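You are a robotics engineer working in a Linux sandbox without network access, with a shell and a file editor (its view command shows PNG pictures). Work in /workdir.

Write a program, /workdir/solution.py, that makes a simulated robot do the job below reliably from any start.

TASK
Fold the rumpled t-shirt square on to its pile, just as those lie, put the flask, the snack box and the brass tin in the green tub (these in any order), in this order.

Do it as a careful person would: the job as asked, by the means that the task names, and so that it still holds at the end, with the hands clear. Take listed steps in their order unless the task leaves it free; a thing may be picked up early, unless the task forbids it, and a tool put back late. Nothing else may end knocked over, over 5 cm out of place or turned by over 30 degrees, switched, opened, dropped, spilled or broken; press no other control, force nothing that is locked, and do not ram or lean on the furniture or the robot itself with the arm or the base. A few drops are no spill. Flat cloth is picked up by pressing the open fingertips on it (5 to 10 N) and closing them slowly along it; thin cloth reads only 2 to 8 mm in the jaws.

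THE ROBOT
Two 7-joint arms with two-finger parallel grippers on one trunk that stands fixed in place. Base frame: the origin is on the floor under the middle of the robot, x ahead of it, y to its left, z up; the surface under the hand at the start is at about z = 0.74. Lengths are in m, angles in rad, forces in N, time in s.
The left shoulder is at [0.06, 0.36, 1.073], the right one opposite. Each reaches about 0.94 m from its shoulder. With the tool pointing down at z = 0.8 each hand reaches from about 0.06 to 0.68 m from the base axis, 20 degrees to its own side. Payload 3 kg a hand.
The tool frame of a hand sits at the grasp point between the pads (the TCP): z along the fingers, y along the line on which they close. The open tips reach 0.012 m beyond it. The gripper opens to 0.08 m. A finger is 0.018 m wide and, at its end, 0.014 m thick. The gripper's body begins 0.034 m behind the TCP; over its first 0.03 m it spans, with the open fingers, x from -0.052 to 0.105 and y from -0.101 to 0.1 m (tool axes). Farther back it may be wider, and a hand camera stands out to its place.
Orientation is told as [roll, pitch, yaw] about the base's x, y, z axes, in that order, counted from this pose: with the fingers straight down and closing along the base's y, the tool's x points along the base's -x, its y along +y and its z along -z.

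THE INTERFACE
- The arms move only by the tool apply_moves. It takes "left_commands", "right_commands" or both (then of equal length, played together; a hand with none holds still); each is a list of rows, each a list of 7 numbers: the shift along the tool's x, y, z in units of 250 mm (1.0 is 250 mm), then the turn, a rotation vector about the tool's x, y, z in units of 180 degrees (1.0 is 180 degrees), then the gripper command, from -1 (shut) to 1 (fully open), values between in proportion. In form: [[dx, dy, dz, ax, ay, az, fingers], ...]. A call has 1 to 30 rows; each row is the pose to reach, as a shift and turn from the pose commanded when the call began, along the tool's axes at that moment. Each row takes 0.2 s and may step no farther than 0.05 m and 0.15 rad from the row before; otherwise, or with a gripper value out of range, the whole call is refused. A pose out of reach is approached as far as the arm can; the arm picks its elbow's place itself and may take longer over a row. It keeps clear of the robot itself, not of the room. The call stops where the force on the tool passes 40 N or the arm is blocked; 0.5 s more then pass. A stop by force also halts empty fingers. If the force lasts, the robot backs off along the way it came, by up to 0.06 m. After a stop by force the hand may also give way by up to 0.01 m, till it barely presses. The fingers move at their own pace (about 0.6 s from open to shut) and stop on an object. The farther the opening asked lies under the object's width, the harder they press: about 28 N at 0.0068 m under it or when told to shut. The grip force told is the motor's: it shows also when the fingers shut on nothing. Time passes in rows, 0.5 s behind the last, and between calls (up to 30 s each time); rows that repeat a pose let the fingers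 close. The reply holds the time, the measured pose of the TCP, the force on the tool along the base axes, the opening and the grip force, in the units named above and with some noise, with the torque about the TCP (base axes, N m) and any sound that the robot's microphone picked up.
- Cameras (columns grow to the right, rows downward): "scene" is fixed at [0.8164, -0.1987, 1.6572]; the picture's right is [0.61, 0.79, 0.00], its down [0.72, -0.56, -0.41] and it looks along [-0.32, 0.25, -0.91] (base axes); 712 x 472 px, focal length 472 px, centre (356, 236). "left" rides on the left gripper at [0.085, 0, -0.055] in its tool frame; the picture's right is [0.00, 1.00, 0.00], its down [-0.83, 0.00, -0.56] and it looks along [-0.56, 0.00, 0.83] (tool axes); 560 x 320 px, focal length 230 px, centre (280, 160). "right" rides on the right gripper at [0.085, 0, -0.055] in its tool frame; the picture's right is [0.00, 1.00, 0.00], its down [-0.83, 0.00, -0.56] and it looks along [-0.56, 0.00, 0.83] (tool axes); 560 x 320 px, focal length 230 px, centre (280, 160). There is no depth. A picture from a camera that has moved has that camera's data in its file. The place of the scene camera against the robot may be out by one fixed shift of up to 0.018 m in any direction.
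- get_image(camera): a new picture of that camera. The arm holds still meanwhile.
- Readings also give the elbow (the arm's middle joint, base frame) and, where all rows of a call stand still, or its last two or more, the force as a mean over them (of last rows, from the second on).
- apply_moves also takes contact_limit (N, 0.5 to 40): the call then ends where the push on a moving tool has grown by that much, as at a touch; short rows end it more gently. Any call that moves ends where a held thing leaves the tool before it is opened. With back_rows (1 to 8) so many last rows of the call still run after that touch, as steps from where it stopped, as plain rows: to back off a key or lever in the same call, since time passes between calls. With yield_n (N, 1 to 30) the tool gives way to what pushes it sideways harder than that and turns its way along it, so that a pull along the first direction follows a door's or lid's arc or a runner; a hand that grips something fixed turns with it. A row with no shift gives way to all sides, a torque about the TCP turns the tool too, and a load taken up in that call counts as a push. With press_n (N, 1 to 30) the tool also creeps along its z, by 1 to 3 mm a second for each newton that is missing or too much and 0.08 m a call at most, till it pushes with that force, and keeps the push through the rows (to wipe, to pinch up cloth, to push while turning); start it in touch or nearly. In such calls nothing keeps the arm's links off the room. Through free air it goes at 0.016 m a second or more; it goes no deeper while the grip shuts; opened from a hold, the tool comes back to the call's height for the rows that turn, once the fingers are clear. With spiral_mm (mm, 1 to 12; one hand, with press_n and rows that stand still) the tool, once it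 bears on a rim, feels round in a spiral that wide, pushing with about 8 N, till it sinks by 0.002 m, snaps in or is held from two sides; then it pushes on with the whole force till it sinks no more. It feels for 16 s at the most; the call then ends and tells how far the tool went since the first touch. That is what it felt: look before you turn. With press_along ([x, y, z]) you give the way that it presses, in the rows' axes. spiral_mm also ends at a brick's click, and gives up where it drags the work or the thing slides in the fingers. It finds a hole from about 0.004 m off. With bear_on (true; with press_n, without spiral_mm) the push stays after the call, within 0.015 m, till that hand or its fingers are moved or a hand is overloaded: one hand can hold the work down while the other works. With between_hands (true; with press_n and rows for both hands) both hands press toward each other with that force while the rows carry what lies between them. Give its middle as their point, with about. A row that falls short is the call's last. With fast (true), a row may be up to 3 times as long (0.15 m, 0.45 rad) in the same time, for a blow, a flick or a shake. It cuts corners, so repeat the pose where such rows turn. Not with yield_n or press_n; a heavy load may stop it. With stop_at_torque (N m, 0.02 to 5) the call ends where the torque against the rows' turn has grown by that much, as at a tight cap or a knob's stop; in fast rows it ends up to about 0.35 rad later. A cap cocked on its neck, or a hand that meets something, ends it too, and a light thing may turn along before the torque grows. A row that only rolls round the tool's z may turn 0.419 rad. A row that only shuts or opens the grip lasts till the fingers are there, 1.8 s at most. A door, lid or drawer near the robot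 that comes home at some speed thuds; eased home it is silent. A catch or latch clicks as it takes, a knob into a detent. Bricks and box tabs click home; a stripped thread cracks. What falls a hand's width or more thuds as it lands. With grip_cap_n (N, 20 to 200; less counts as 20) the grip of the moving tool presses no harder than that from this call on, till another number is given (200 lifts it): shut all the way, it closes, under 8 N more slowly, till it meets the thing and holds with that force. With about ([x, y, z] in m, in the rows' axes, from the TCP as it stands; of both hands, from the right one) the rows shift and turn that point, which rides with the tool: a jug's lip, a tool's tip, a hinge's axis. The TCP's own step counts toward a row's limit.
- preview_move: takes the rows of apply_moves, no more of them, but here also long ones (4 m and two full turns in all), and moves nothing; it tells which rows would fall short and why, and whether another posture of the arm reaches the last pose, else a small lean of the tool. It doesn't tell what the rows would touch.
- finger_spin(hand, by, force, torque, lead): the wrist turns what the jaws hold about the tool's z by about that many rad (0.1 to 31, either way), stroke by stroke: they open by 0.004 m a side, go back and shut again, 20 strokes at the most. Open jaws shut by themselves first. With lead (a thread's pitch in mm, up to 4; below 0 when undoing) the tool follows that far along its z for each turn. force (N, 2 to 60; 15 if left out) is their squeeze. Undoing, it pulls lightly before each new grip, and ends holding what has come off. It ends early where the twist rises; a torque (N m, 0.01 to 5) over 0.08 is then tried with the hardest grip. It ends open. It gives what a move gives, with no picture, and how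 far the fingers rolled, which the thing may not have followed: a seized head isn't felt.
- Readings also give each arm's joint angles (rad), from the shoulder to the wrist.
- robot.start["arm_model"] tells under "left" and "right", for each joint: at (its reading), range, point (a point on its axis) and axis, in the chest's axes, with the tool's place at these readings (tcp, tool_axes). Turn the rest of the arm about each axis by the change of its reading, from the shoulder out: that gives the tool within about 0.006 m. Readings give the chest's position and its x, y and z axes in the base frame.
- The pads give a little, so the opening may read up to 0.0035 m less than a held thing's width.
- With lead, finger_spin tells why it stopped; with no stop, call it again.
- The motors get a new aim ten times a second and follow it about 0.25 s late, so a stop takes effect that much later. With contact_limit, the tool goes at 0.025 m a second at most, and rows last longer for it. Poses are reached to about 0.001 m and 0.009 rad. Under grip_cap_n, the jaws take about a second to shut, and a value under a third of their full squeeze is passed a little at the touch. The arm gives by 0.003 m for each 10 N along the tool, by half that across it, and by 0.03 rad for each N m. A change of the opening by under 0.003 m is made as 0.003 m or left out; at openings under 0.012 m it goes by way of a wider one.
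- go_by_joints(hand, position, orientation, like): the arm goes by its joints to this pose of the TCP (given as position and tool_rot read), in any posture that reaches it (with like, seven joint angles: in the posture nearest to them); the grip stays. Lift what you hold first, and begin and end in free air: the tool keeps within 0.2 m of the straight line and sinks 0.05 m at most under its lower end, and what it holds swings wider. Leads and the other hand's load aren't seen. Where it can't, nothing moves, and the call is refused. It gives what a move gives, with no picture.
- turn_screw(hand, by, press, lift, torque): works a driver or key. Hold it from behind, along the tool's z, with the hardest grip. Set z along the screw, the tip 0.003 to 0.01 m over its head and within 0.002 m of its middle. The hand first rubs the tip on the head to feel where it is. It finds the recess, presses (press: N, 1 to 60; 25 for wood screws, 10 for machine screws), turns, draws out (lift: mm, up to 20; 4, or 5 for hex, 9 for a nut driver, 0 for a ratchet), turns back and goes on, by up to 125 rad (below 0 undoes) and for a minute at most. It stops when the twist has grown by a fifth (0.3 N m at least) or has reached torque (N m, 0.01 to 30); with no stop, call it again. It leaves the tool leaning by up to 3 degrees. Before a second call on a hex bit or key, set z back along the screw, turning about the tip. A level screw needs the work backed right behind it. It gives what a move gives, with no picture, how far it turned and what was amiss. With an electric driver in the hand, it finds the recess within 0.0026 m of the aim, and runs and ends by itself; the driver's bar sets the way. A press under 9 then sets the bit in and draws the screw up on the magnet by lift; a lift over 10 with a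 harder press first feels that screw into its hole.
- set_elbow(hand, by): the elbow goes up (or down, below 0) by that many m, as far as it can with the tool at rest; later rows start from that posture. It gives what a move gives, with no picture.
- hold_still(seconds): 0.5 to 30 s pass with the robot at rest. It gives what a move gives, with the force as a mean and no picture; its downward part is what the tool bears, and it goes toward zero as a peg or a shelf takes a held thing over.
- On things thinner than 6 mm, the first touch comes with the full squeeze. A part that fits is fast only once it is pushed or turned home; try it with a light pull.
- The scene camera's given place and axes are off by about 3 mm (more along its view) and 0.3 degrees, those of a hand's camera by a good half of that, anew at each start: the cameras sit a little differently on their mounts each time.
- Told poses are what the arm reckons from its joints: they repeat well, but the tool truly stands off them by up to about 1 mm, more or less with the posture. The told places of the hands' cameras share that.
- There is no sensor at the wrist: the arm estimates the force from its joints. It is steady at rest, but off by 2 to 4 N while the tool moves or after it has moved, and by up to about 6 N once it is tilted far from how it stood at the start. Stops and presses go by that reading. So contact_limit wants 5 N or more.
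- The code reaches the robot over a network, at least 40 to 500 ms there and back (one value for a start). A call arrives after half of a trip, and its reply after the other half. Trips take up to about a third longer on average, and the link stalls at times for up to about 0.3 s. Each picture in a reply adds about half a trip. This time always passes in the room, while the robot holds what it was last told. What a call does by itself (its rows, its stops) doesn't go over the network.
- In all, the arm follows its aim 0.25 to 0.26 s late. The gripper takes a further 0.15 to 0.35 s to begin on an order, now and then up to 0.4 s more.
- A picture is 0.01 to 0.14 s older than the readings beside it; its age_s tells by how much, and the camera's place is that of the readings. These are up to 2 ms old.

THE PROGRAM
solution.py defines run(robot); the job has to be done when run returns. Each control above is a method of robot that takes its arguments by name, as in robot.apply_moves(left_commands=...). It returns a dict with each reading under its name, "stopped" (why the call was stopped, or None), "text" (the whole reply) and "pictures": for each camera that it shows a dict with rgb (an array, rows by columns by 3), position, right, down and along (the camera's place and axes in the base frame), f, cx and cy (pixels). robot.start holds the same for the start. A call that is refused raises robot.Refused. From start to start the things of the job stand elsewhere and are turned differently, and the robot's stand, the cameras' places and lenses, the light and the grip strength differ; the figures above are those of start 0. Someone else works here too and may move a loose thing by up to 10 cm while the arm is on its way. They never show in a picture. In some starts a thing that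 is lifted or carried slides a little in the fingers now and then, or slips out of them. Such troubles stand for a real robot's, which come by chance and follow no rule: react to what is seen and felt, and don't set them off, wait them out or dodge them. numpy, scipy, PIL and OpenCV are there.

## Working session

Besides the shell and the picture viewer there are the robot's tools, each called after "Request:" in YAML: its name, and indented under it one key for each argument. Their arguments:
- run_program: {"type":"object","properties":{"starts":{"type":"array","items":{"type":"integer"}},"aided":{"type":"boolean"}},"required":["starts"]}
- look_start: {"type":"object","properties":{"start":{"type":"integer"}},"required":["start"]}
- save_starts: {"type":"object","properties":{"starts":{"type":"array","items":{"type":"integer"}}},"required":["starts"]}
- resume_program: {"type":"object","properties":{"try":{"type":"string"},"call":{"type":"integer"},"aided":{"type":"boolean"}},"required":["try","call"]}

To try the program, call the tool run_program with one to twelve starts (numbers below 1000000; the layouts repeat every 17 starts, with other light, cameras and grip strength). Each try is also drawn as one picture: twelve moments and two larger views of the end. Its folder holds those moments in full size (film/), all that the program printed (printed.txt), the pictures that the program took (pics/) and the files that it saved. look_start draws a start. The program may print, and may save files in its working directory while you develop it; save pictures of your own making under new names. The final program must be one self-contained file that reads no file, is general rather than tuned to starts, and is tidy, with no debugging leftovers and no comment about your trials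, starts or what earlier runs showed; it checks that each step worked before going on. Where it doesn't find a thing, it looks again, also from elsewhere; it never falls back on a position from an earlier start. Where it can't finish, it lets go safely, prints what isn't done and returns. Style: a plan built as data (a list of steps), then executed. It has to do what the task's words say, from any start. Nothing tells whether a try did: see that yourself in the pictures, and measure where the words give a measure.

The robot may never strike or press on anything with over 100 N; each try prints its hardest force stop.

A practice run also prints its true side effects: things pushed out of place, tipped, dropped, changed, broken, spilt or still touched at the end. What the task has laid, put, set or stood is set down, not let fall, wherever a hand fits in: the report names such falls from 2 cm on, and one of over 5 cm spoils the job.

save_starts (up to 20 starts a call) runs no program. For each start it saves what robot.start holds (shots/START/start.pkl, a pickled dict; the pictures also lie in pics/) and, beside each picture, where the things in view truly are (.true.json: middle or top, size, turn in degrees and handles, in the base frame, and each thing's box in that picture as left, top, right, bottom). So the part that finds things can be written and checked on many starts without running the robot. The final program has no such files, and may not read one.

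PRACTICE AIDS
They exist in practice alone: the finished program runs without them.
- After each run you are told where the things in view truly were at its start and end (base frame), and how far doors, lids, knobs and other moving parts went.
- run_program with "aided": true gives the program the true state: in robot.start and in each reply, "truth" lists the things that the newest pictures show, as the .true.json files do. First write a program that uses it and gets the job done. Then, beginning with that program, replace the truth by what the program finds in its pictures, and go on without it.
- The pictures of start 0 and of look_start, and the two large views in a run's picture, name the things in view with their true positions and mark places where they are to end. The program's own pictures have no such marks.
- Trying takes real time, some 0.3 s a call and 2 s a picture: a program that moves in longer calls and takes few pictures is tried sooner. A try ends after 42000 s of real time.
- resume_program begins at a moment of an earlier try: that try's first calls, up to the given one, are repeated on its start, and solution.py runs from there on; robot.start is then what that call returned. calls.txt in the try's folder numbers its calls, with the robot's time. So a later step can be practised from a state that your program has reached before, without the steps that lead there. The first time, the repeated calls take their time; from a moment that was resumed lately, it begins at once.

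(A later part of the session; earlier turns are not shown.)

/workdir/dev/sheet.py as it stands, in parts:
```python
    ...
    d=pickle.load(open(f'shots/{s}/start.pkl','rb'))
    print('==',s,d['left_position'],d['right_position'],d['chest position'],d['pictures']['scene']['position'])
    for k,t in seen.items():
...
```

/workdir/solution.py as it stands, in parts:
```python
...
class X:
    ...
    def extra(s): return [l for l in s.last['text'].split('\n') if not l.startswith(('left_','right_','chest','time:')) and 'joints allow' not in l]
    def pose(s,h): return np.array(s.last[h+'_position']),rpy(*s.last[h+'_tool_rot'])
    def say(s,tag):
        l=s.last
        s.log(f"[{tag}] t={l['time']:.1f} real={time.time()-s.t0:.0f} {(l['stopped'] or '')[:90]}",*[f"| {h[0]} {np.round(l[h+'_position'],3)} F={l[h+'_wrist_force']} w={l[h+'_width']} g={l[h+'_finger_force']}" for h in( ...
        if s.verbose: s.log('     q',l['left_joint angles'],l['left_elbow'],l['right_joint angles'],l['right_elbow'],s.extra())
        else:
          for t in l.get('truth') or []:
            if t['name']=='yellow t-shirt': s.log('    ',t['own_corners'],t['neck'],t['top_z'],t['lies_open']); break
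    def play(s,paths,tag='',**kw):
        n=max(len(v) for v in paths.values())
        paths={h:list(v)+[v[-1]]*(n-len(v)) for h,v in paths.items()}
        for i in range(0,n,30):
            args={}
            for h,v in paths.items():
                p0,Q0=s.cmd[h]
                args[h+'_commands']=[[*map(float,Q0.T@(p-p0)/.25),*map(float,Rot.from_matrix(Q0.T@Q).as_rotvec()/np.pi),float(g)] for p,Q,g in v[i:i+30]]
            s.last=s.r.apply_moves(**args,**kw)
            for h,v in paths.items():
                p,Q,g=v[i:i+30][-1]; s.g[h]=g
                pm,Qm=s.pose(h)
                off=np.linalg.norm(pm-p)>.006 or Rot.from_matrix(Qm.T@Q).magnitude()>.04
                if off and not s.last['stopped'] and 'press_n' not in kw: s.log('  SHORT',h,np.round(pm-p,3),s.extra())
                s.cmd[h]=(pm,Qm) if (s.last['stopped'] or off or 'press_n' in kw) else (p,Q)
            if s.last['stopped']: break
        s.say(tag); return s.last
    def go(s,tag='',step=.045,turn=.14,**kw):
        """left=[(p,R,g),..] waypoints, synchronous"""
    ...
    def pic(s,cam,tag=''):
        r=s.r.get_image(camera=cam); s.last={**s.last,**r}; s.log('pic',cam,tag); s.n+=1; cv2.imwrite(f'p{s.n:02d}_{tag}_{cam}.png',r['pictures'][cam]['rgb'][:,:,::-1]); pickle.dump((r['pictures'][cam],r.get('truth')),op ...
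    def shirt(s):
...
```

View /workdir/view/a.png

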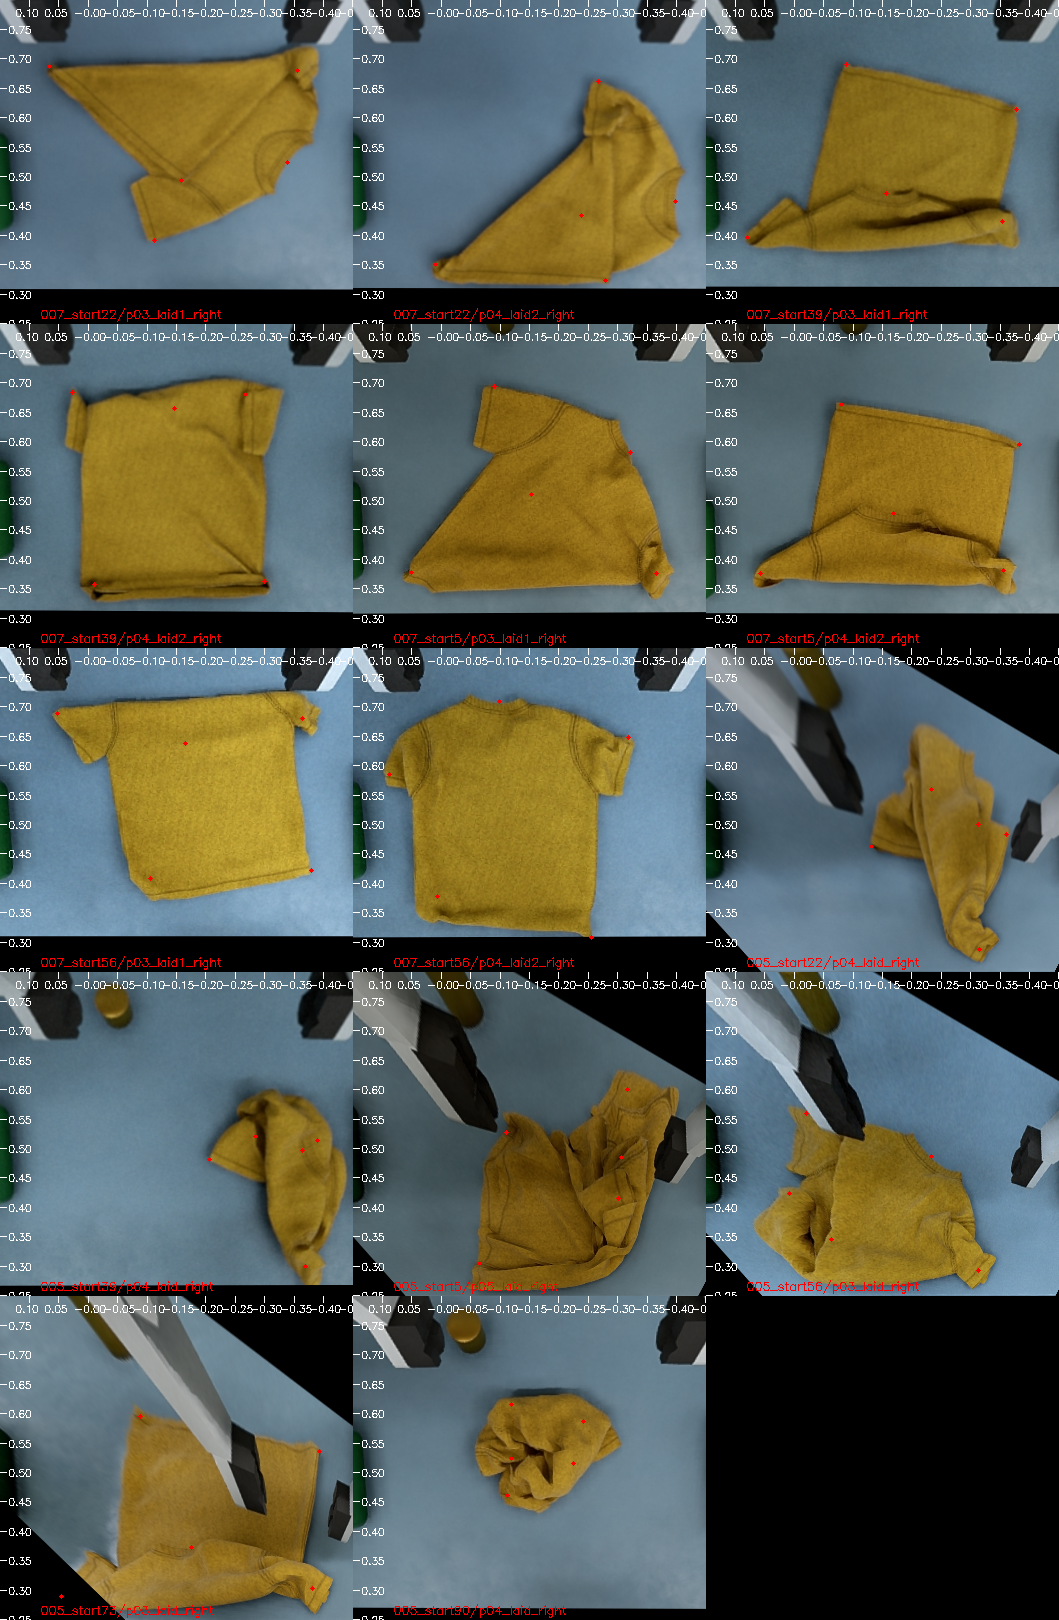

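```bash
cd /workdir; python3 - <<'E'
import pickle,cv2,glob,numpy as np
ims=[]
for f in sorted(glob.glob('runs/007_start*/p0[12]_hang_left.pkl')):
    p,t=pickle.load(open(f,'rb')); im=p['rgb'][:,:,::-1].copy()
    for s in t or []:
        if s['name']=='yellow t-shirt':
            for i,q in enumerate(s['own_corners']+[s['neck']]):
                P=np.array(q)-p['position']; d=P@p['along']; u=p['cx']+p['f']*(P@p['right'])/d; v=p['cy']+p['f']*(P@p['down'])/d
                cv2.putText(im,'hHBAn'[i],(int(u),int(v)),0,.4,(0,0,255)); cv2.circle(im,(int(u),int(v)),2,(0,0,255),-1)
            print(f,s['own_corners'],s['neck'])
    ims.append(im[:,130:430])
cv2.imwrite('view/a.png',np.vstack([np.hstack(ims[0::2]),np.hstack(ims[1::2])]))
E
```

```text
runs/007_start22/p01_hang_left.pkl [[0.499, -0.212, 1.087], [0.496, -0.105, 0.931], [0.543, -0.125, 0.931], [0.521, -0.163, 1.331]] [0.584, -0.182, 1.144]
runs/007_start22/p02_hang_left.pkl [[0.499, -0.211, 1.087], [0.496, -0.104, 0.931], [0.544, -0.124, 0.931], [0.521, -0.163, 1.331]] [0.585, -0.183, 1.145]
runs/007_start39/p01_hang_left.pkl [[0.503, -0.211, 1.088], [0.487, -0.108, 0.93], [0.544, -0.115, 0.931], [0.524, -0.162, 1.331]] [0.584, -0.182, 1.144]
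runs/007_start39/p02_hang_left.pkl [[0.5, -0.214, 1.088], [0.49, -0.109, 0.93], [0.543, -0.12, 0.93], [0.524, -0.163, 1.331]] [0.583, -0.185, 1.144]
runs/007_start5/p01_hang_left.pkl [[0.501, -0.196, 1.086], [0.482, -0.11, 0.932], [0.544, -0.134, 0.931], [0.524, -0.162, 1.332]] [0.586, -0.179, 1.146]
runs/007_start5/p02_hang_left.pkl [[0.501, -0.194, 1.086], [0.48, -0.107, 0.933], [0.543, -0.131, 0.932], [0.523, -0.162, 1.332]] [0.585, -0.177, 1.147]
runs/007_start56/p01_hang_left.pkl [[0.491, -0.204, 1.087], [0.501, -0.09, 0.933], [0.536, -0.114, 0.932], [0.521, -0.162, 1.331]] [0.588, -0.164, 1.145]
runs/007_start56/p02_hang_left.pkl [[0.492, -0.21, 1.088], [0.501, -0.1, 0.931], [0.536, -0.124, 0.931], [0.52, -0.162, 1.331]] [0.588, -0.168, 1.145]
```

View /workdir/view/a.png

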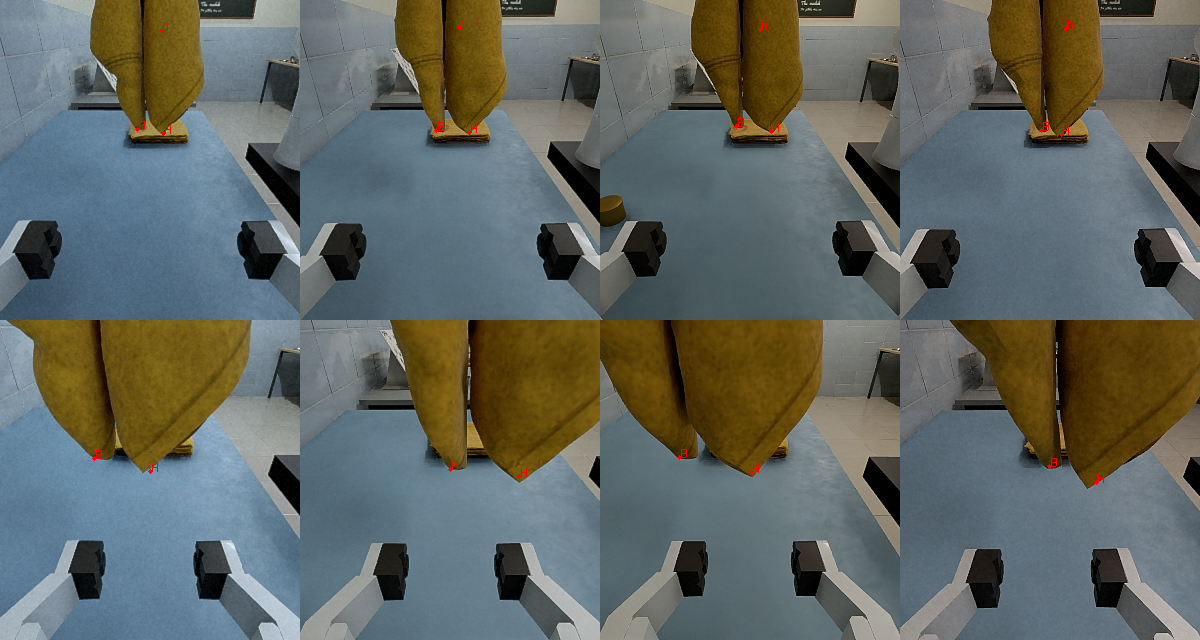

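```bash
mkdir -p /workdir/src && cd /workdir/src && cat > 1_arms.py <<'E'
"""Fold a rumpled t-shirt on to its pile, then put a flask, a snack box and a tin in a tub."""
import itertools
from collections import namedtuple

import cv2
import numpy as np
from scipy import ndimage
from scipy.spatial.transform import Rotation

TABLE = 0.74
HANDS = ("left", "right")
SIDE = {"left": 1, "right": -1}
QUARTER = np.pi / 2
WIDE_OPEN = 0.08


class Trouble(Exception):
    """A step did not work out."""


def unit(angle):
    return np.array([np.cos(angle), np.sin(angle)])


def bearing(vector):
    return np.arctan2(vector[1], vector[0])


def wrap(angle, period=2 * np.pi):
    return (angle + period / 2) % period - period / 2


def length(vectors):
    return np.linalg.norm(vectors, axis=-1)


# ---------------------------------------------------------------------------------------------
# Poses and kinematics. A "way" is [x, y, z, yaw, tilt x, tilt y, opening]: the tool points down,
# is turned by yaw and is then tipped so that the fingers point along the tilt vector.
# ---------------------------------------------------------------------------------------------

FINGERS_DOWN = np.diag([-1.0, 1.0, -1.0])
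CAMERA_ON_TOOL = np.array([0.085, 0.0, -0.055])
HAND_CORNERS = np.array([[x, y, -0.034] for x in (-0.035, 0.035) for y in (-0.101, 0.101)]
                        + [[-0.052, 0, -0.034], [0.105, 0.02, -0.034], [0.105, -0.02, -0.034]])
HAND_BALLS = np.array([[0, y, -0.068, 0.04] for y in (-0.068, -0.034, 0, 0.034, 0.068)]
                      + [[0, 0, -0.008, 0.02], [0.085, 0, -0.055, 0.028], [0, 0, -0.125, 0.05],
                         [0, 0, -0.18, 0.052], [0, 0, -0.24, 0.052]])
LINK_RADII = [0.075, 0.08, 0.07, 0.065, 0.07, 0.075]
BALL_RADII = np.r_[HAND_BALLS[:, 3], LINK_RADII]


def way(xy, z, yaw=0.0, tilt=(0.0, 0.0), opening=WIDE_OPEN):
    return np.array([xy[0], xy[1], z, yaw, tilt[0], tilt[1], opening], float)


def axes_of(ways):
    """The tool's axes, as the columns of a matrix, for each way."""
    flat = np.reshape(ways, (-1, 7))
    zero = np.zeros(len(flat))
    tilt = Rotation.from_rotvec(np.c_[flat[:, 5], -flat[:, 4], zero])
    yaw = Rotation.from_rotvec(np.c_[zero, zero, flat[:, 3]])
    return ((tilt * yaw).as_matrix() @ FINGERS_DOWN).reshape(np.shape(ways)[:-1] + (3, 3))


def way_of(position, axes, like):
    """The way of a measured pose, with the opening of `like` and the yaw nearest to its yaw."""
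    fingers = axes[:, 2]
    tilt = fingers[:2] * np.arccos(np.clip(-fingers[2], -1, 1)) / max(length(fingers[:2]), 1e-9)
    level = Rotation.from_rotvec([-tilt[1], tilt[0], 0]).as_matrix() @ axes
    yaw = like[3] + wrap(bearing(-level[:2, 0]) - like[3])
    return way(position, position[2], yaw, tilt, like[6])


def tip_drop(pose):
    """How far the lowest corner of the fingertips lies below the TCP."""
    slope = np.abs(axes_of(pose)[..., 2, :])
    return 0.009 * slope[..., 0] + (pose[..., 6] / 2 + 0.014) * slope[..., 1] + 0.012 * slope[..., 2]


def subdivided(paths, step, turn):
    """Paths of equally many ways, filled in alike so that no step is too long. First ways go."""
    filled = {hand: [] for hand in paths}
    for k in range(1, next(iter(paths.values())).shape[-2]):
        gaps = {hand: path[..., k, :] - path[..., k - 1, :] for hand, path in paths.items()}
        need = max(max(length(gap[..., :3]).max() / step, length(gap[..., 3:6]).max() / turn)
                   for gap in gaps.values())
        count = max(1, int(np.ceil(need - 1e-6)))
        for hand, path in paths.items():
            for i in range(count):
                point = path[..., k, :] - gaps[hand] * (count - 1 - i) / count
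                point[..., 6] = path[..., k, 6]
                filled[hand].append(point)
    return {hand: np.stack(points, axis=-2) for hand, points in filled.items()}


class Arm:
    """Kinematics of one arm, for many postures at once."""

    def __init__(self, model, chest):
        self.rest = np.array(model["at"])
        self.low, self.high = np.array(model["range"]).T
        self.points = np.array(model["point"]) + chest
        self.axes = np.array(model["axis"])
        self.tcp = np.array(model["tcp"]) + chest
        self.tool = np.array(model["tool_axes"]).T
        self.shoulder = self.points[0]

    def forward(self, joints):
        """Joint points, joint axes, TCP and tool axes."""
        count = len(joints)
        spins = Rotation.from_rotvec(((joints - self.rest)[..., None] * self.axes).reshape(-1, 3))
        spins = spins.as_matrix().reshape(count, 7, 3, 3)
        turn, shift = np.tile(np.eye(3), (count, 1, 1)), np.zeros((count, 3))
        points, axes = np.empty((2, count, 7, 3))
        for k in range(7):
            points[:, k] = turn @ self.points[k] + shift
            axes[:, k] = turn @ self.axes[k]
            turn = turn @ spins[:, k]
            shift = points[:, k] - turn @ self.points[k]
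        return points, axes, turn @ self.tcp + shift, turn @ self.tool

    def follow(self, joints, ways, rounds=2):
        """The postures that the least joint motion leads to, and what they miss the ways by."""
        goal = axes_of(ways)
        for done in range(rounds + 1):
            points, axes, tcp, tool = self.forward(joints)
            twist = Rotation.from_matrix(goal @ tool.transpose(0, 2, 1)).as_rotvec()
            error = np.c_[ways[:, :3] - tcp, 0.3 * twist]
            if done == rounds:
                return joints, length(error)
            columns = np.concatenate([np.cross(axes, tcp[:, None] - points), 0.3 * axes], axis=2)
            square = columns.transpose(0, 2, 1) @ columns + 2e-5 * np.eye(6)
            change = (columns @ np.linalg.solve(square, error[..., None]))[..., 0]
            change /= np.maximum(1, np.abs(change).max(axis=1, keepdims=True) / 0.5)
            joints = np.clip(joints + change, self.low, self.high)

    def posture(self, ways, swivel):
        """Postures at the ways with the elbow up, and swung aside by `swivel`."""
        azimuth = np.arctan2(ways[:, 1] - self.shoulder[1], ways[:, 0] - self.shoulder[0])
        sense = np.sign(self.axes[0, 2])
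        joints = np.tile([0.0, 0.15, 0.0, 2.05, 0.0, 0.95, 0.0], (len(ways), 1))
        joints[:, 0], joints[:, 2] = sense * azimuth - swivel, swivel
        joints[:, 6] = np.clip(sense * (azimuth - ways[:, 3]), self.low[6], self.high[6])
        return self.follow(joints, ways, rounds=8)[0]

    def balls(self, joints):
        """Centres of the balls that stand for the arm, and the hand's lowest corners."""
        points, _, tcp, tool = self.forward(joints)
        shoulder, elbow, wrist = points[:, 0], points[:, 3], points[:, 5]
        links = [(shoulder + elbow) / 2] + [elbow + (wrist - elbow) * k / 4 for k in range(5)]
        hand = tcp[:, None] + HAND_BALLS[:, :3] @ tool.transpose(0, 2, 1)
        corners = tcp[:, None] + HAND_CORNERS @ tool.transpose(0, 2, 1)
        return np.concatenate([hand, np.stack(links, axis=1)], axis=1), corners

    def rehearse(self, joints, paths, obstacles):
        """For each path: a cost of strain and of nearness to the room, and the balls' track."""
        strain, track = np.zeros(len(joints)), []
        for k in range(paths.shape[1]):
            before = joints
            joints, miss = self.follow(joints, paths[:, k])
            balls, corners = self.balls(joints)
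            margin = np.minimum(joints - self.low, self.high - joints).min(axis=1)
            room = np.minimum(corners[..., 2].min(axis=1) - TABLE,
                              (balls[:, 7:, 2] - BALL_RADII[7:]).min(axis=1) - TABLE)
            for xy, radius, top in obstacles:
                aside = length(balls[..., :2] - xy) - radius
                gap = np.maximum(aside, balls[..., 2] - top) - BALL_RADII
                room = np.minimum(room, gap.min(axis=1))
            strain = np.maximum(strain, np.maximum(0, miss - 0.001) / 0.0005
                                + np.maximum(0, 0.25 - margin) / 0.03
                                + np.maximum(0, 0.95 - joints[:, 3]) / 0.05
                                + np.maximum(0, np.abs(joints - before).max(axis=1) - 0.45) / 0.1
                                + np.maximum(0, 0.008 - room) / 0.0008)
            track.append(balls)
        return strain, np.stack(track, axis=1)

    def reach_tilt(self, ways):
        """The tilt to add, away from the shoulder or toward it, that keeps the wrist in range."""
        flat = ways.reshape(-1, 7)
        out = flat[:, :2] - self.shoulder[:2]
        span = length(out)[:, None]
        out = out / span
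        extra = np.linspace(-0.6, 1.2, 91)
        lean = (flat[:, 4:6] * out).sum(axis=1)[:, None] + extra
        wrist = np.hypot(span - 0.207 * np.sin(lean) - 0.088 * np.cos(lean),
                         flat[:, 2:3] - self.shoulder[2] + 0.207 * np.cos(lean) - 0.088 * np.sin(lean))
        excess = np.maximum(0, wrist - 0.685) + np.maximum(0, 0.27 - wrist)
        best = extra[np.argmin(100 * excess + np.abs(extra), axis=1)]
        return (best[:, None] * out).reshape(ways.shape[:-1] + (2,))


# ---------------------------------------------------------------------------------------------
# The robot: moves that are rehearsed on the model first, and pictures.
# ---------------------------------------------------------------------------------------------

HOME = {"left": np.array([0.50, 0.34, 1.03]), "right": np.array([0.50, -0.34, 1.03])}
SWIVELS = (0.0, -0.7, 0.7)
TOO_COSTLY = 10.0

Option = namedtuple("Option", "legs cost")
Choice = namedtuple("Choice", "legs joints cost")


class Rig:
    """Moves the hands along ways. Between jobs each hand waits at its home."""

    def __init__(self, robot):
        self.robot = robot
        self.reading = robot.start
        chest = np.array(robot.start["chest position"])
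        self.arms = {hand: Arm(robot.start["arm_model"][hand], chest) for hand in HANDS}
        self.aim = {hand: way((0, 0), 0, opening=self.width(hand)) for hand in HANDS}
        self.obstacles = {}
        for hand in HANDS:
            self.aim[hand] = self.measured(hand)

    def width(self, hand):
        return self.reading[hand + "_width"]

    def force(self, hand):
        return np.array(self.reading[hand + "_wrist_force"])

    def joints(self, hand):
        return np.array(self.reading[hand + "_joint angles"])

    def measured(self, hand):
        axes = Rotation.from_euler("xyz", self.reading[hand + "_tool_rot"]).as_matrix() @ FINGERS_DOWN
        return way_of(np.array(self.reading[hand + "_position"]), axes, self.aim[hand])

    def picture(self, camera):
        return self.robot.get_image(camera=camera)["pictures"][camera]

    def move(self, paths, step=0.045, **options):
        """Play the hands' ways together. Tells whether the moves ran to their end."""
        paths = {hand: np.vstack([self.aim[hand], path]) for hand, path in paths.items()}
        rows = subdivided(paths, step, 0.135)
        for first in range(0, len(next(iter(rows.values()))), 30):
            parts = {hand: ways[first:first + 30] for hand, ways in rows.items()}
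            commands = {hand + "_commands": self.commands(hand, ways) for hand, ways in parts.items()}
            self.reading = self.robot.apply_moves(**commands, **options)
            ended = bool(self.reading["stopped"])
            for hand, ways in parts.items():
                self.aim[hand] = ways[-1].copy()
                miss = self.measured(hand) - ways[-1]
                ended |= bool(length(miss[:3]) > 0.012 or length(miss[3:6]) > 0.1)
            if ended:
                for hand in parts:
                    self.aim[hand] = self.measured(hand)
                return False
        return True

    def commands(self, hand, ways):
        axes = axes_of(self.aim[hand])
        shifts = (ways[:, :3] - self.aim[hand][:3]) @ axes / 0.25
        turns = Rotation.from_matrix(axes.T @ axes_of(ways)).as_rotvec() / np.pi
        return np.c_[shifts, turns, np.clip(ways[:, 6] / 0.04 - 1, -1, 1)].tolist()

    def changed(self, hand, shift=(0, 0, 0), opening=None):
        """The hand's present way, shifted or with another opening."""
        pose = self.aim[hand].copy()
        pose[:3] += shift
        pose[6] = pose[6] if opening is None else opening
        return pose

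    @staticmethod
    def homeward(hand, pose):
        """Ways that lead from a pose up and over to the hand's home."""
        up, home = pose.copy(), pose.copy()
        up[..., 2] = np.maximum(pose[..., 2], HOME[hand][2] - 0.06)
        up[..., 4:6] = pose[..., 4:6]
        home[..., :3], home[..., 4:6] = HOME[hand], 0
        return np.stack([up, home], axis=-2)

    def raised(self, hand, pose):
        """As `homeward`, with the tilt that the arm needs up there."""
        ways = self.homeward(hand, pose)
        ways[..., 0, 4:6] += self.arms[hand].reach_tilt(ways[..., 0, :])
        return ways

    def go_home(self, hands=HANDS):
        away = [hand for hand in hands if length(self.aim[hand][:3] - HOME[hand]) > 0.01]
        if away and not self.move({hand: self.raised(hand, self.aim[hand]) for hand in away}):
            for hand in away:
                self.move({hand: self.raised(hand, self.aim[hand])})

    def choose(self, options, ignore=()):
        """Of each hand's options, the legs and first posture that strain least and keep clear."""
        obstacles = [shape for name, shape in self.obstacles.items() if name not in ignore]
        paths = {}
        for hand, listed in options.items():
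            ways = np.array([np.vstack(option.legs) for option in listed])
            paths[hand] = np.concatenate([self.raised(hand, ways[:, 0])[:, ::-1], ways,
                                          self.raised(hand, ways[:, -1])], axis=1)
        dense = subdivided(paths, 0.06, 0.3)
        ranked, tracks = {}, {}
        for hand in HANDS:
            arm = self.arms[hand]
            if hand not in options:
                ranked[hand] = [(None, None, 0.0)]
                tracks[hand] = arm.balls(arm.posture(way(HOME[hand], HOME[hand][2])[None], 0))[0][None]
                continue
            index, swivel = np.array(list(itertools.product(range(len(paths[hand])), SWIVELS))).T
            index = index.astype(int)
            joints = arm.posture(paths[hand][index, 0], swivel)
            cost, track = arm.rehearse(joints, dense[hand][index], obstacles)
            cost += np.array([option.cost for option in options[hand]])[index] + 0.3 * np.abs(swivel)
            best = np.argsort(cost)[:14]
            ranked[hand] = [(options[hand][index[k]].legs, joints[k], cost[k]) for k in best]
            tracks[hand] = track[best]
        best = None
        for (i, left), (j, right) in itertools.product(*(enumerate(ranked[hand]) for hand in HANDS)):
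            cost = left[2] + right[2]
            if best is None or cost < best.cost:
                gaps = length(tracks["left"][i][:, :, None] - tracks["right"][j][:, None])
                cost += max(0, 0.04 - (gaps - BALL_RADII - BALL_RADII[:, None]).min()) / 0.004
            if best is None or cost < best.cost:
                picked = {hand: entry for hand, entry in zip(HANDS, (left, right)) if hand in options}
                best = Choice({hand: entry[0] for hand, entry in picked.items()},
                              {hand: entry[1] for hand, entry in picked.items()}, cost)
        return best

    def begin(self, choice):
        """Take up the chosen postures at home, and go to the first way of the first leg."""
        if choice.cost > TOO_COSTLY:
            raise Trouble("no safe way for the arms")
        self.go_home()
        paths = {}
        for hand, legs in choice.legs.items():
            up, home = self.raised(hand, legs[0][0])
            self.take_posture(hand, home, choice.joints[hand])
            paths[hand] = [up, legs[0][0]]
        if not self.move(paths):
            raise Trouble("an arm was stopped on its way")

    def take_posture(self, hand, home, joints):
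        if np.abs(joints - self.joints(hand))[:6].max() < 0.15:
            self.move({hand: [np.r_[home[:6], self.aim[hand][6]]]})
            return
        try:
            self.reading = self.robot.go_by_joints(hand=hand, position=home[:3].tolist(),
                                                   orientation=[0.0, 0.0, float(wrap(home[3]))],
                                                   like=joints.tolist())
        except self.robot.Refused as refusal:
            raise Trouble(f"the {hand} arm could not take up its posture") from refusal
        self.aim[hand] = np.r_[home[:6], self.aim[hand][6]]
        if length(self.measured(hand)[:3] - home[:3]) > 0.012:
            self.aim[hand] = self.measured(hand)
            raise Trouble(f"the {hand} arm was stopped on its way")

    def play(self, choice, leg, **options):
        return self.move({hand: legs[leg] for hand, legs in choice.legs.items()}, **options)

    def look_down(self, spots, height, hands=HANDS):
        """Pictures from straight above the spots, by the hand that gets there best."""
        choices = []
        for hand in hands:
            options = []
            for yaw in (0.0, -SIDE[hand] * np.pi):
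                ways = np.array([way(xy, TABLE + height, yaw, -0.43 * unit(yaw)) for xy in spots])
                ways[:, :3] -= axes_of(ways) @ CAMERA_ON_TOOL
                options.append(Option([pose[None] for pose in ways], abs(yaw - self.aim[hand][3]) / 6))
            choices.append(self.choose({hand: options}))
        choice = min(choices, key=lambda option: option.cost)
        hand, = choice.legs
        self.begin(choice)
        pictures = [self.picture(hand)]
        for leg in range(1, len(spots)):
            self.play(choice, leg)
            pictures.append(self.picture(hand))
        return pictures
E
cat > ../dev/hook.py <<'E'


# ======================= development only =======================
import pickle as _pickle, time as _time, os as _os
def LOG(*a):
    with open('log.txt','a') as f: print(*a,file=f)
class Proxy:
    def __init__(s,robot):
        s.r=robot; s.start=robot.start; s.Refused=robot.Refused; s.n=0; s.calls=0; s.t0=_time.time(); s.truth={t['name']:t for t in robot.start.get('truth') or []}
    def __getattr__(s,name):
        def call(**kw):
            import sys
            fr=sys._getframe(1); names=[]
            while fr and len(names)<4:
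                n=fr.f_code.co_name
                if n not in('move','play','picture','run','<dictcomp>','<listcomp>','<module>'): names.append(n)
                fr=fr.f_back
            s.calls+=1
            try: r=getattr(s.r,name)(**kw)
            except s.Refused as e: LOG(s.calls,'REFUSED',name,names,e); s.calls-=1; raise
            for t in r.get('truth') or []: s.truth[t['name']]=t
            if name=='get_image':
                s.n+=1; c=kw['camera']; _pickle.dump((r['pictures'][c],list(s.truth.values())),open(f'p{s.n:03d}.pkl','wb')); LOG(s.calls,f'PIC p{s.n:03d}',c,'<'.join(names[:3])); return r
            ex=[l[:150] for l in r['text'].split('\n') if not l.startswith(('left_','right_','chest','time:')) and 'joints allow' not in l and l.strip()]
            hs=[h for h in HANDS if h+'_commands' in kw or kw.get('hand')==h]
            LOG(s.calls,f"t={r['time']:.1f}/{_time.time()-s.t0:.0f}",'<'.join(names[:2]),'J' if name=='go_by_joints' else len(kw.get('left_commands') or kw.get('right_commands') or []),*[f"|{h[0]} {' '.join('%.3f'%v for v in r[h+'_position'])} F{' '.join('%.0f'%v for v in r[h+'_wrist_force'][:2])} {r[h+'_wrist_force'][2]:.1f} w{r[h+'_width']*1000:.1f}" for h in hs],*(['!!',ex] if ex or r['stopped'] else []))
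            _pickle.dump({k:v for k,v in r.items() if k not in('pictures','text')},open('readings.pk','ab'))
            return r
        return call
def variant():
    for k in range(100):
        try: _os.close(_os.open(f'/tmp/var/{k}',_os.O_CREAT|_os.O_EXCL)); LOG('VARIANT',k); open(f'VARIANT_{k}','w'); return k
        except FileExistsError: pass
_begin=Rig.begin
def _logged_begin(self,choice):
    LOG('  choice %.1f'%choice.cost,{h:np.round(l[0][0][3:6],2).tolist() for h,l in choice.legs.items()}); _begin(self,choice)
Rig.begin=_logged_begin
E
cat > ../build.sh <<'E'
#!/bin/bash
# build.sh final | build.sh exp.py
cd /workdir; rm -rf /tmp/var; mkdir -p /tmp/var; chmod 777 /tmp/var
cat src/[0-9]*.py > dev/sol.py
if [ "$1" = final ]; then cp dev/sol.py solution.py; else cat dev/sol.py dev/hook.py "$1" > solution.py; fi
python3 -m py_compile solution.py
E
chmod +x ../build.sh; cd ..; cat > dev/e_survey.py <<'E'
def run(robot):
    robot=Proxy(robot); rig=Rig(robot)
    rig.look_down([(.42,-.55),(.74,-.5)],.5,['right'])
    rig.look_down([(.42,.1),(.74,.1)],.5,['left'])
    rig.go_home()
E
./build.sh dev/e_survey.py; cat > dev/fake.py <<'E'
import pickle,numpy as np,sys
sys.path.insert(0,'/workdir/dev')
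from sol import *
class Fake:
    class Refused(Exception): pass
    def __init__(s,n=0): s.start=pickle.load(open(f'/workdir/shots/{n}/start.pkl','rb'))
E
cd dev; python3 - <<'E'
from fake import *
import time
rig=Rig(Fake())
for h in HANDS:
    a=rig.arms[h]
    print(h,a.forward(a.rest[None])[2],rig.aim[h])
    for yaw in(0,-SIDE[h]*np.pi,-SIDE[h]*QUARTER,SIDE[h]*QUARTER):
        w=way(HOME[h],1.03,yaw)[None]
        for sw in SWIVELS:
            q=a.posture(w,sw); print(yaw,sw,np.round(q,2),a.follow(q,w,0)[1])
rig.begin=lambda c:print(c.cost,c.legs,c.joints); rig.picture=lambda h:0; rig.play=lambda *a:0
t=time.time()
rig.look_down([(.42,-.55),(.74,-.5)],.5,['right'])
rig.look_down([(.42,.1),(.74,.1)],.5,['left'])
rig.look_down([(.52,0),(.72,0)],.45)
print(time.time()-t)
E
```

```text
left [[0.5965 0.1916 1.0026]] [ 0.5966  0.1919  1.0028  0.     -0.002   0.      0.08  ]
0 0.0 [[ 0.04 -0.27 -0.    2.48  0.    0.93  0.05]] [5.07143009e-16]
0 -0.7 [[ 0.8  -0.36 -0.73  2.47 -0.29  0.97  0.27]] [4.77817269e-16]
0 0.7 [[-0.71 -0.36  0.73  2.47  0.29  0.97 -0.18]] [3.91448339e-16]
-3.141592653589793 0.0 [[ 0.04 -0.27 -0.    2.48  0.    0.93 -3.1 ]] [1.17010094e-16]
-3.141592653589793 -0.7 [[ 0.8  -0.36 -0.73  2.47 -0.29  0.97 -2.87]] [1.6670474e-16]
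-3.141592653589793 0.7 [[-0.71 -0.36  0.73  2.47  0.29  0.97 -3.32]] [3.13231616e-16]
-1.5707963267948966 0.0 [[ 0.04 -0.27 -0.    2.48  0.    0.93 -1.53]] [1.46877468e-16]
-1.5707963267948966 -0.7 [[ 0.8  -0.36 -0.73  2.47 -0.29  0.97 -1.3 ]] [2.92213672e-16]
-1.5707963267948966 0.7 [[-0.71 -0.36  0.73  2.47  0.29  0.97 -1.75]] [2.95812771e-16]
1.5707963267948966 0.0 [[ 0.04 -0.27 -0.    2.48  0.    0.93  1.62]] [3.2532191e-16]
1.5707963267948966 -0.7 [[ 0.8  -0.36 -0.73  2.47 -0.29  0.97  1.84]] [3.37604503e-16]
1.5707963267948966 0.7 [[-0.71 -0.36  0.73  2.47  0.29  0.97  1.39]] [4.56885249e-16]
right [[ 0.6249 -0.2681  1.0221]] [ 0.6251 -0.2679  1.0223  0.      0.      0.      0.08  ]
0 0.0 [[ 0.05 -0.27  0.    2.48 -0.    0.93  0.05]] [2.34528024e-16]
0 -0.7 [[ 0.8  -0.36 -0.73  2.47 -0.29  0.97  0.27]] [4.63489684e-16]
0 0.7 [[-0.71 -0.36  0.73  2.47  0.29  0.97 -0.18]] [1.42108504e-16]
3.141592653589793 0.0 [[ 0.05 -0.27  0.    2.48 -0.    0.93 -3.1 ]] [2.61241905e-16]
3.141592653589793 -0.7 [[ 0.8  -0.36 -0.73  2.47 -0.29  0.97 -2.87]] [5.10237071e-16]
3.141592653589793 0.7 [[-0.71 -0.36  0.73  2.47  0.29  0.97 -3.32]] [5.82865019e-16]
1.5707963267948966 0.0 [[ 0.05 -0.27  0.    2.48 -0.    0.93 -1.53]] [2.85998811e-16]
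1.5707963267948966 -0.7 [[ 0.8  -0.36 -0.73  2.47 -0.29  0.97 -1.3 ]] [3.70002744e-16]
1.5707963267948966 0.7 [[-0.71 -0.36  0.73  2.47  0.29  0.97 -1.75]] [2.42053341e-16]
-1.5707963267948966 0.0 [[ 0.05 -0.27  0.    2.48 -0.    0.93  1.62]] [2.49696302e-16]
-1.5707963267948966 -0.7 [[ 0.8  -0.36 -0.73  2.47 -0.29  0.97  1.84]] [2.86451343e-16]
-1.5707963267948966 0.7 [[-0.71 -0.36  0.73  2.47  0.29  0.97  1.39]] [3.28842234e-16]
1.9217968003850157 {'right': [array([[ 3.65665805e-01, -5.50000000e-01,  1.15457287e+00,
         3.14159265e+00,  4.30000000e-01, -5.26598124e-17,
         8.00000000e-02]]), array([[ 6.85665805e-01, -5.00000000e-01,  1.15457287e+00,
         3.14159265e+00,  4.30000000e-01, -5.26598124e-17,
         8.00000000e-02]])]} {'right': array([ 0.80141942, -0.36337788, -0.73158876,  2.47108741, -0.29272342,
        0.96674262, -2.86904213])}
0.5235987755982988 {'left': [array([[ 3.65665805e-01,  1.00000000e-01,  1.15457287e+00,
        -3.14159265e+00,  4.30000000e-01,  5.26598124e-17,
         8.00000000e-02]]), array([[ 6.85665805e-01,  1.00000000e-01,  1.15457287e+00,
        -3.14159265e+00,  4.30000000e-01,  5.26598124e-17,
         8.00000000e-02]])]} {'left': array([ 4.49225780e-02, -2.70856884e-01, -6.85249182e-05,  2.47972029e+00,
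        4.32696443e-05,  9.32822804e-01, -3.09666578e+00])}
0.5235987755982988 {'left': [array([[ 4.65665805e-01, -6.65401975e-18,  1.10457287e+00,
        -3.14159265e+00,  4.30000000e-01,  5.26598124e-17,
         8.00000000e-02]]), array([[ 6.65665805e-01, -6.65401975e-18,  1.10457287e+00,
        -3.14159265e+00,  4.30000000e-01,  5.26598124e-17,
         8.00000000e-02]])]} {'left': array([ 4.49225780e-02, -2.70856884e-01, -6.85249182e-05,  2.47972029e+00,
        4.32696443e-05,  9.32822804e-01, -3.09666578e+00])}
0.14128565788269043
```

Request:
run_program:
  starts: [0,1,2,3,4,5,6,7,8]
  aided: true

```text
start 0: the program ran to its end; ended at 31 s after 13 calls; force stops 0; side effects: none; picture: runs/011_start0/film.png
truly, at the start (base frame, m): yellow t-shirt middle [0.65, -0.335, 0.766], its own corners (two of the hem, then the upper outer ends) [[0.665, -0.347, 0.741], [0.648, -0.282, 0.741], [0.637, -0.241, 0.745], [0.693, -0.424, 0.741]], the middle of its top edge [0.681, -0.225, 0.741], 24% lying open; flask middle [0.537, 0.175, 0.807], turned 142.0 degrees; school basket top [0.685, 0.001, 0.745], turned -160.0 degrees; snack box middle [0.515, 0.029, 0.758], turned 6.0 degrees; brass tin middle [0.657, 0.203, 0.762], turned 45.0 degrees; green tub middle [0.685, 0.001, 0.765], turned -160.0 degrees
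truly, at the end (base frame, m): yellow t-shirt middle [0.65, -0.335, 0.766], its own corners (two of the hem, then the upper outer ends) [[0.665, -0.347, 0.741], [0.648, -0.282, 0.741], [0.637, -0.241, 0.745], [0.693, -0.424, 0.741]], the middle of its top edge [0.681, -0.225, 0.741], 24% lying open; flask middle [0.537, 0.175, 0.807], turned 142.0 degrees; school basket top [0.685, 0.001, 0.745], turned -160.0 degrees; snack box middle [0.515, 0.029, 0.758], turned 6.0 degrees; brass tin middle [0.657, 0.203, 0.762], turned 45.0 degrees

start 1: the program ran to its end; ended at 28 s after 13 calls; force stops 0; side effects: none; picture: runs/011_start1/film.png
truly, at the start (base frame, m): yellow t-shirt middle [0.707, -0.273, 0.766], its own corners (two of the hem, then the upper outer ends) [[0.725, -0.279, 0.741], [0.688, -0.223, 0.741], [0.665, -0.188, 0.745], [0.776, -0.343, 0.741]], the middle of its top edge [0.701, -0.158, 0.741], 24% lying open; flask middle [0.471, 0.152, 0.807], turned -46.0 degrees; school basket top [0.67, 0.167, 0.745], turned 174.0 degrees; snack box middle [0.59, -0.054, 0.758], turned 79.0 degrees; brass tin middle [0.853, 0.014, 0.762], turned -51.0 degrees; green tub middle [0.67, 0.167, 0.765], turned 174.0 degrees; folded yellow t-shirt middle [0.641, -0.605, 0.771], turned -89.0 degrees
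truly, at the end (base frame, m): yellow t-shirt middle [0.707, -0.273, 0.766], its own corners (two of the hem, then the upper outer ends) [[0.725, -0.279, 0.741], [0.688, -0.223, 0.741], [0.665, -0.188, 0.745], [0.776, -0.343, 0.741]], the middle of its top edge [0.701, -0.158, 0.741], 24% lying open; flask middle [0.471, 0.152, 0.807], turned -46.0 degrees; school basket top [0.67, 0.167, 0.745], turned 174.0 degrees; snack box middle [0.59, -0.054, 0.758], turned 79.0 degrees; brass tin middle [0.853, 0.014, 0.762], turned -51.0 degrees; green tub middle [0.67, 0.167, 0.765], turned 174.0 degrees; folded yellow t-shirt middle [0.641, -0.605, 0.771], turned -89.0 degrees; folded yellow t-shirt middle [0.64, -0.614, 0.75], turned -91.0 degrees

start 2: the program ran to its end; ended at 28 s after 13 calls; force stops 0; side effects: none; picture: runs/011_start2/film.png
truly, at the start (base frame, m): yellow t-shirt middle [0.476, -0.342, 0.766], its own corners (two of the hem, then the upper outer ends) [[0.493, -0.35, 0.741], [0.464, -0.289, 0.741], [0.445, -0.252, 0.745], [0.535, -0.421, 0.741]], the middle of its top edge [0.486, -0.227, 0.741], 24% lying open; flask middle [0.313, 0.033, 0.807], turned -108.0 degrees; school basket top [0.509, -0.042, 0.745], turned 68.0 degrees; snack box middle [0.309, -0.107, 0.758], turned 75.0 degrees; brass tin middle [0.814, -0.009, 0.762], turned 2.0 degrees; green tub middle [0.509, -0.042, 0.765], turned 68.0 degrees; folded yellow t-shirt middle [0.491, -0.655, 0.771], turned -89.0 degrees
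truly, at the end (base frame, m): yellow t-shirt middle [0.476, -0.342, 0.766], its own corners (two of the hem, then the upper outer ends) [[0.493, -0.35, 0.741], [0.464, -0.289, 0.741], [0.445, -0.252, 0.745], [0.535, -0.421, 0.741]], the middle of its top edge [0.486, -0.227, 0.741], 24% lying open; flask middle [0.313, 0.033, 0.807], turned -108.0 degrees; school basket top [0.509, -0.042, 0.745], turned 68.0 degrees; snack box middle [0.309, -0.107, 0.758], turned 75.0 degrees; brass tin middle [0.814, -0.009, 0.762], turned 2.0 degrees; green tub middle [0.509, -0.042, 0.765], turned 68.0 degrees; folded yellow t-shirt middle [0.491, -0.655, 0.771], turned -89.0 degrees; folded yellow t-shirt middle [0.49, -0.663, 0.75], turned -91.0 degrees

start 3: the program ran to its end; ended at 32 s after 13 calls; force stops 0; side effects: none; picture: runs/011_start3/film.png
truly, at the start (base frame, m): yellow t-shirt middle [0.62, -0.268, 0.766], its own corners (two of the hem, then the upper outer ends) [[0.638, -0.271, 0.741], [0.592, -0.222, 0.741], [0.563, -0.192, 0.745], [0.7, -0.325, 0.741]], the middle of its top edge [0.594, -0.156, 0.741], 24% lying open; flask middle [0.406, 0.26, 0.807], turned 123.0 degrees; school basket top [0.557, 0.04, 0.745], turned -177.0 degrees; snack box middle [0.401, 0.111, 0.758], turned 69.0 degrees; brass tin middle [0.749, -0.051, 0.762], turned -110.0 degrees; folded yellow t-shirt middle [0.541, -0.605, 0.771], turned -89.0 degrees; folded yellow t-shirt middle [0.54, -0.613, 0.75], turned -91.0 degrees; green tub middle [0.557, 0.04, 0.765], turned -177.0 degrees
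truly, at the end (base frame, m): yellow t-shirt middle [0.62, -0.268, 0.766], its own corners (two of the hem, then the upper outer ends) [[0.638, -0.271, 0.741], [0.592, -0.222, 0.741], [0.563, -0.192, 0.745], [0.7, -0.325, 0.741]], the middle of its top edge [0.594, -0.156, 0.741], 24% lying open; flask middle [0.406, 0.26, 0.807], turned 123.0 degrees; school basket top [0.557, 0.04, 0.745], turned -177.0 degrees; snack box middle [0.401, 0.111, 0.758], turned 69.0 degrees; brass tin middle [0.749, -0.051, 0.762], turned -110.0 degrees; folded yellow t-shirt middle [0.541, -0.605, 0.771], turned -89.0 degrees; folded yellow t-shirt middle [0.54, -0.613, 0.75], turned -91.0 degrees; green tub middle [0.557, 0.04, 0.765], turned -177.0 degrees

start 4: the program ran to its end; ended at 29 s after 13 calls; force stops 0; side effects: none; picture: runs/011_start4/film.png
truly, at the start (base frame, m): yellow t-shirt middle [0.66, -0.171, 0.766], its own corners (two of the hem, then the upper outer ends) [[0.675, -0.182, 0.741], [0.66, -0.117, 0.741], [0.65, -0.076, 0.745], [0.7, -0.261, 0.741]], the middle of its top edge [0.695, -0.061, 0.741], 24% lying open; flask middle [0.504, 0.239, 0.807], turned -168.0 degrees; school basket top [0.721, 0.122, 0.745], turned 68.0 degrees; snack box middle [0.529, -0.001, 0.758], turned -23.0 degrees; brass tin middle [0.896, 0.083, 0.762], turned 16.0 degrees; green tub middle [0.721, 0.122, 0.765], turned 68.0 degrees; folded yellow t-shirt middle [0.691, -0.555, 0.771], turned -89.0 degrees; folded yellow t-shirt middle [0.69, -0.564, 0.75], turned -91.0 degrees
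truly, at the end (base frame, m): yellow t-shirt middle [0.66, -0.171, 0.766], its own corners (two of the hem, then the upper outer ends) [[0.675, -0.182, 0.741], [0.66, -0.117, 0.741], [0.65, -0.076, 0.745], [0.7, -0.261, 0.741]], the middle of its top edge [0.695, -0.061, 0.741], 24% lying open; flask middle [0.504, 0.239, 0.807], turned -168.0 degrees; school basket top [0.721, 0.122, 0.745], turned 68.0 degrees; snack box middle [0.529, -0.001, 0.758], turned -23.0 degrees; brass tin middle [0.896, 0.083, 0.762], turned 16.0 degrees; folded yellow t-shirt middle [0.691, -0.555, 0.771], turned -89.0 degrees; folded yellow t-shirt middle [0.69, -0.564, 0.75], turned -91.0 degrees; green tub middle [0.721, 0.122, 0.765], turned 68.0 degrees

start 5: the program ran to its end; ended at 28 s after 13 calls; force stops 0; side effects: none; picture: runs/011_start5/film.png
truly, at the start (base frame, m): yellow t-shirt middle [0.497, -0.245, 0.766], its own corners (two of the hem, then the upper outer ends) [[0.515, -0.251, 0.741], [0.479, -0.194, 0.741], [0.456, -0.159, 0.745], [0.565, -0.317, 0.741]], the middle of its top edge [0.493, -0.13, 0.741], 24% lying open; flask middle [0.333, 0.144, 0.807], turned 19.0 degrees; school basket top [0.487, 0.232, 0.745], turned 4.0 degrees; snack box middle [0.389, -0.044, 0.758], turned -123.0 degrees; brass tin middle [0.733, -0.047, 0.762], turned -88.0 degrees; green tub middle [0.487, 0.232, 0.765], turned 4.0 degrees; folded yellow t-shirt middle [0.491, -0.555, 0.771], turned -89.0 degrees
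truly, at the end (base frame, m): yellow t-shirt middle [0.497, -0.245, 0.766], its own corners (two of the hem, then the upper outer ends) [[0.515, -0.251, 0.741], [0.479, -0.194, 0.741], [0.456, -0.159, 0.745], [0.565, -0.317, 0.741]], the middle of its top edge [0.493, -0.13, 0.741], 24% lying open; flask middle [0.333, 0.144, 0.807], turned 19.0 degrees; school basket top [0.487, 0.232, 0.745], turned 4.0 degrees; snack box middle [0.389, -0.044, 0.758], turned -123.0 degrees; brass tin middle [0.733, -0.047, 0.762], turned -88.0 degrees; green tub middle [0.487, 0.232, 0.765], turned 4.0 degrees; folded yellow t-shirt middle [0.491, -0.555, 0.771], turned -89.0 degrees; folded yellow t-shirt middle [0.49, -0.563, 0.75], turned -91.0 degrees

start 6: the program ran to its end; ended at 28 s after 13 calls; force stops 0; side effects: none; picture: runs/011_start6/film.png
truly, at the start (base frame, m): yellow t-shirt middle [0.496, -0.408, 0.766], its own corners (two of the hem, then the upper outer ends) [[0.513, -0.417, 0.741], [0.486, -0.355, 0.741], [0.469, -0.317, 0.745], [0.553, -0.489, 0.741]], the middle of its top edge [0.51, -0.294, 0.741], 24% lying open; flask middle [0.439, 0.141, 0.807], turned 67.0 degrees; school basket top [0.547, -0.11, 0.745], turned -69.0 degrees; snack box middle [0.546, 0.118, 0.758], turned 142.0 degrees; brass tin middle [0.836, -0.016, 0.762], turned 65.0 degrees; green tub middle [0.547, -0.11, 0.765], turned -69.0 degrees
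truly, at the end (base frame, m): yellow t-shirt middle [0.496, -0.408, 0.766], its own corners (two of the hem, then the upper outer ends) [[0.513, -0.417, 0.741], [0.486, -0.355, 0.741], [0.469, -0.317, 0.745], [0.553, -0.489, 0.741]], the middle of its top edge [0.51, -0.294, 0.741], 24% lying open; flask middle [0.439, 0.141, 0.807], turned 67.0 degrees; school basket top [0.547, -0.11, 0.745], turned -69.0 degrees; snack box middle [0.546, 0.118, 0.758], turned 142.0 degrees; brass tin middle [0.836, -0.016, 0.762], turned 65.0 degrees; green tub middle [0.547, -0.11, 0.765], turned -69.0 degrees

start 7: the program ran to its end; ended at 29 s after 13 calls; force stops 0; side effects: none; picture: runs/011_start7/film.png
truly, at the start (base frame, m): yellow t-shirt middle [0.443, -0.406, 0.766], its own corners (two of the hem, then the upper outer ends) [[0.461, -0.411, 0.741], [0.422, -0.357, 0.741], [0.397, -0.323, 0.745], [0.515, -0.474, 0.741]], the middle of its top edge [0.432, -0.292, 0.741], 24% lying open; flask middle [0.398, 0.18, 0.807], turned 69.0 degrees; school basket top [0.431, 0.002, 0.745], turned 168.0 degrees; snack box middle [0.313, -0.227, 0.758], turned -90.0 degrees; brass tin middle [0.65, -0.011, 0.762], turned 97.0 degrees; green tub middle [0.431, 0.002, 0.765], turned 168.0 degrees; folded yellow t-shirt middle [0.441, -0.705, 0.771], turned -89.0 degrees
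truly, at the end (base frame, m): yellow t-shirt middle [0.443, -0.406, 0.766], its own corners (two of the hem, then the upper outer ends) [[0.461, -0.411, 0.741], [0.422, -0.357, 0.741], [0.397, -0.323, 0.745], [0.515, -0.474, 0.741]], the middle of its top edge [0.432, -0.292, 0.741], 24% lying open; flask middle [0.398, 0.18, 0.807], turned 69.0 degrees; school basket top [0.431, 0.002, 0.745], turned 168.0 degrees; snack box middle [0.313, -0.227, 0.758], turned -90.0 degrees; brass tin middle [0.65, -0.011, 0.762], turned 97.0 degrees; green tub middle [0.431, 0.002, 0.765], turned 168.0 degrees

start 8: the program ran to its end; ended at 33 s after 13 calls; force stops 0; side effects: none; picture: runs/011_start8/film.png
truly, at the start (base frame, m): yellow t-shirt middle [0.41, -0.21, 0.766], its own corners (two of the hem, then the upper outer ends) [[0.427, -0.218, 0.741], [0.398, -0.158, 0.741], [0.38, -0.12, 0.745], [0.469, -0.289, 0.741]], the middle of its top edge [0.42, -0.095, 0.741], 24% lying open; flask middle [0.569, -0.049, 0.807], turned -75.0 degrees; school basket top [0.495, 0.155, 0.745], turned 8.0 degrees; snack box middle [0.292, -0.015, 0.758], turned 82.0 degrees; brass tin middle [0.656, -0.074, 0.762], turned 96.0 degrees; green tub middle [0.495, 0.155, 0.765], turned 8.0 degrees; folded yellow t-shirt middle [0.441, -0.605, 0.771], turned -89.0 degrees; folded yellow t-shirt middle [0.44, -0.613, 0.75], turned -91.0 degrees
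truly, at the end (base frame, m): yellow t-shirt middle [0.41, -0.21, 0.766], its own corners (two of the hem, then the upper outer ends) [[0.427, -0.218, 0.741], [0.398, -0.158, 0.741], [0.38, -0.12, 0.745], [0.469, -0.289, 0.741]], the middle of its top edge [0.42, -0.095, 0.741], 24% lying open; flask middle [0.569, -0.049, 0.807], turned -75.0 degrees; school basket top [0.495, 0.155, 0.745], turned 8.0 degrees; snack box middle [0.292, -0.015, 0.758], turned 82.0 degrees; brass tin middle [0.656, -0.074, 0.762], turned 96.0 degrees; green tub middle [0.495, 0.155, 0.765], turned 8.0 degrees; folded yellow t-shirt middle [0.441, -0.605, 0.771], turned -89.0 degrees; folded yellow t-shirt middle [0.44, -0.613, 0.75], turned -91.0 degrees
```

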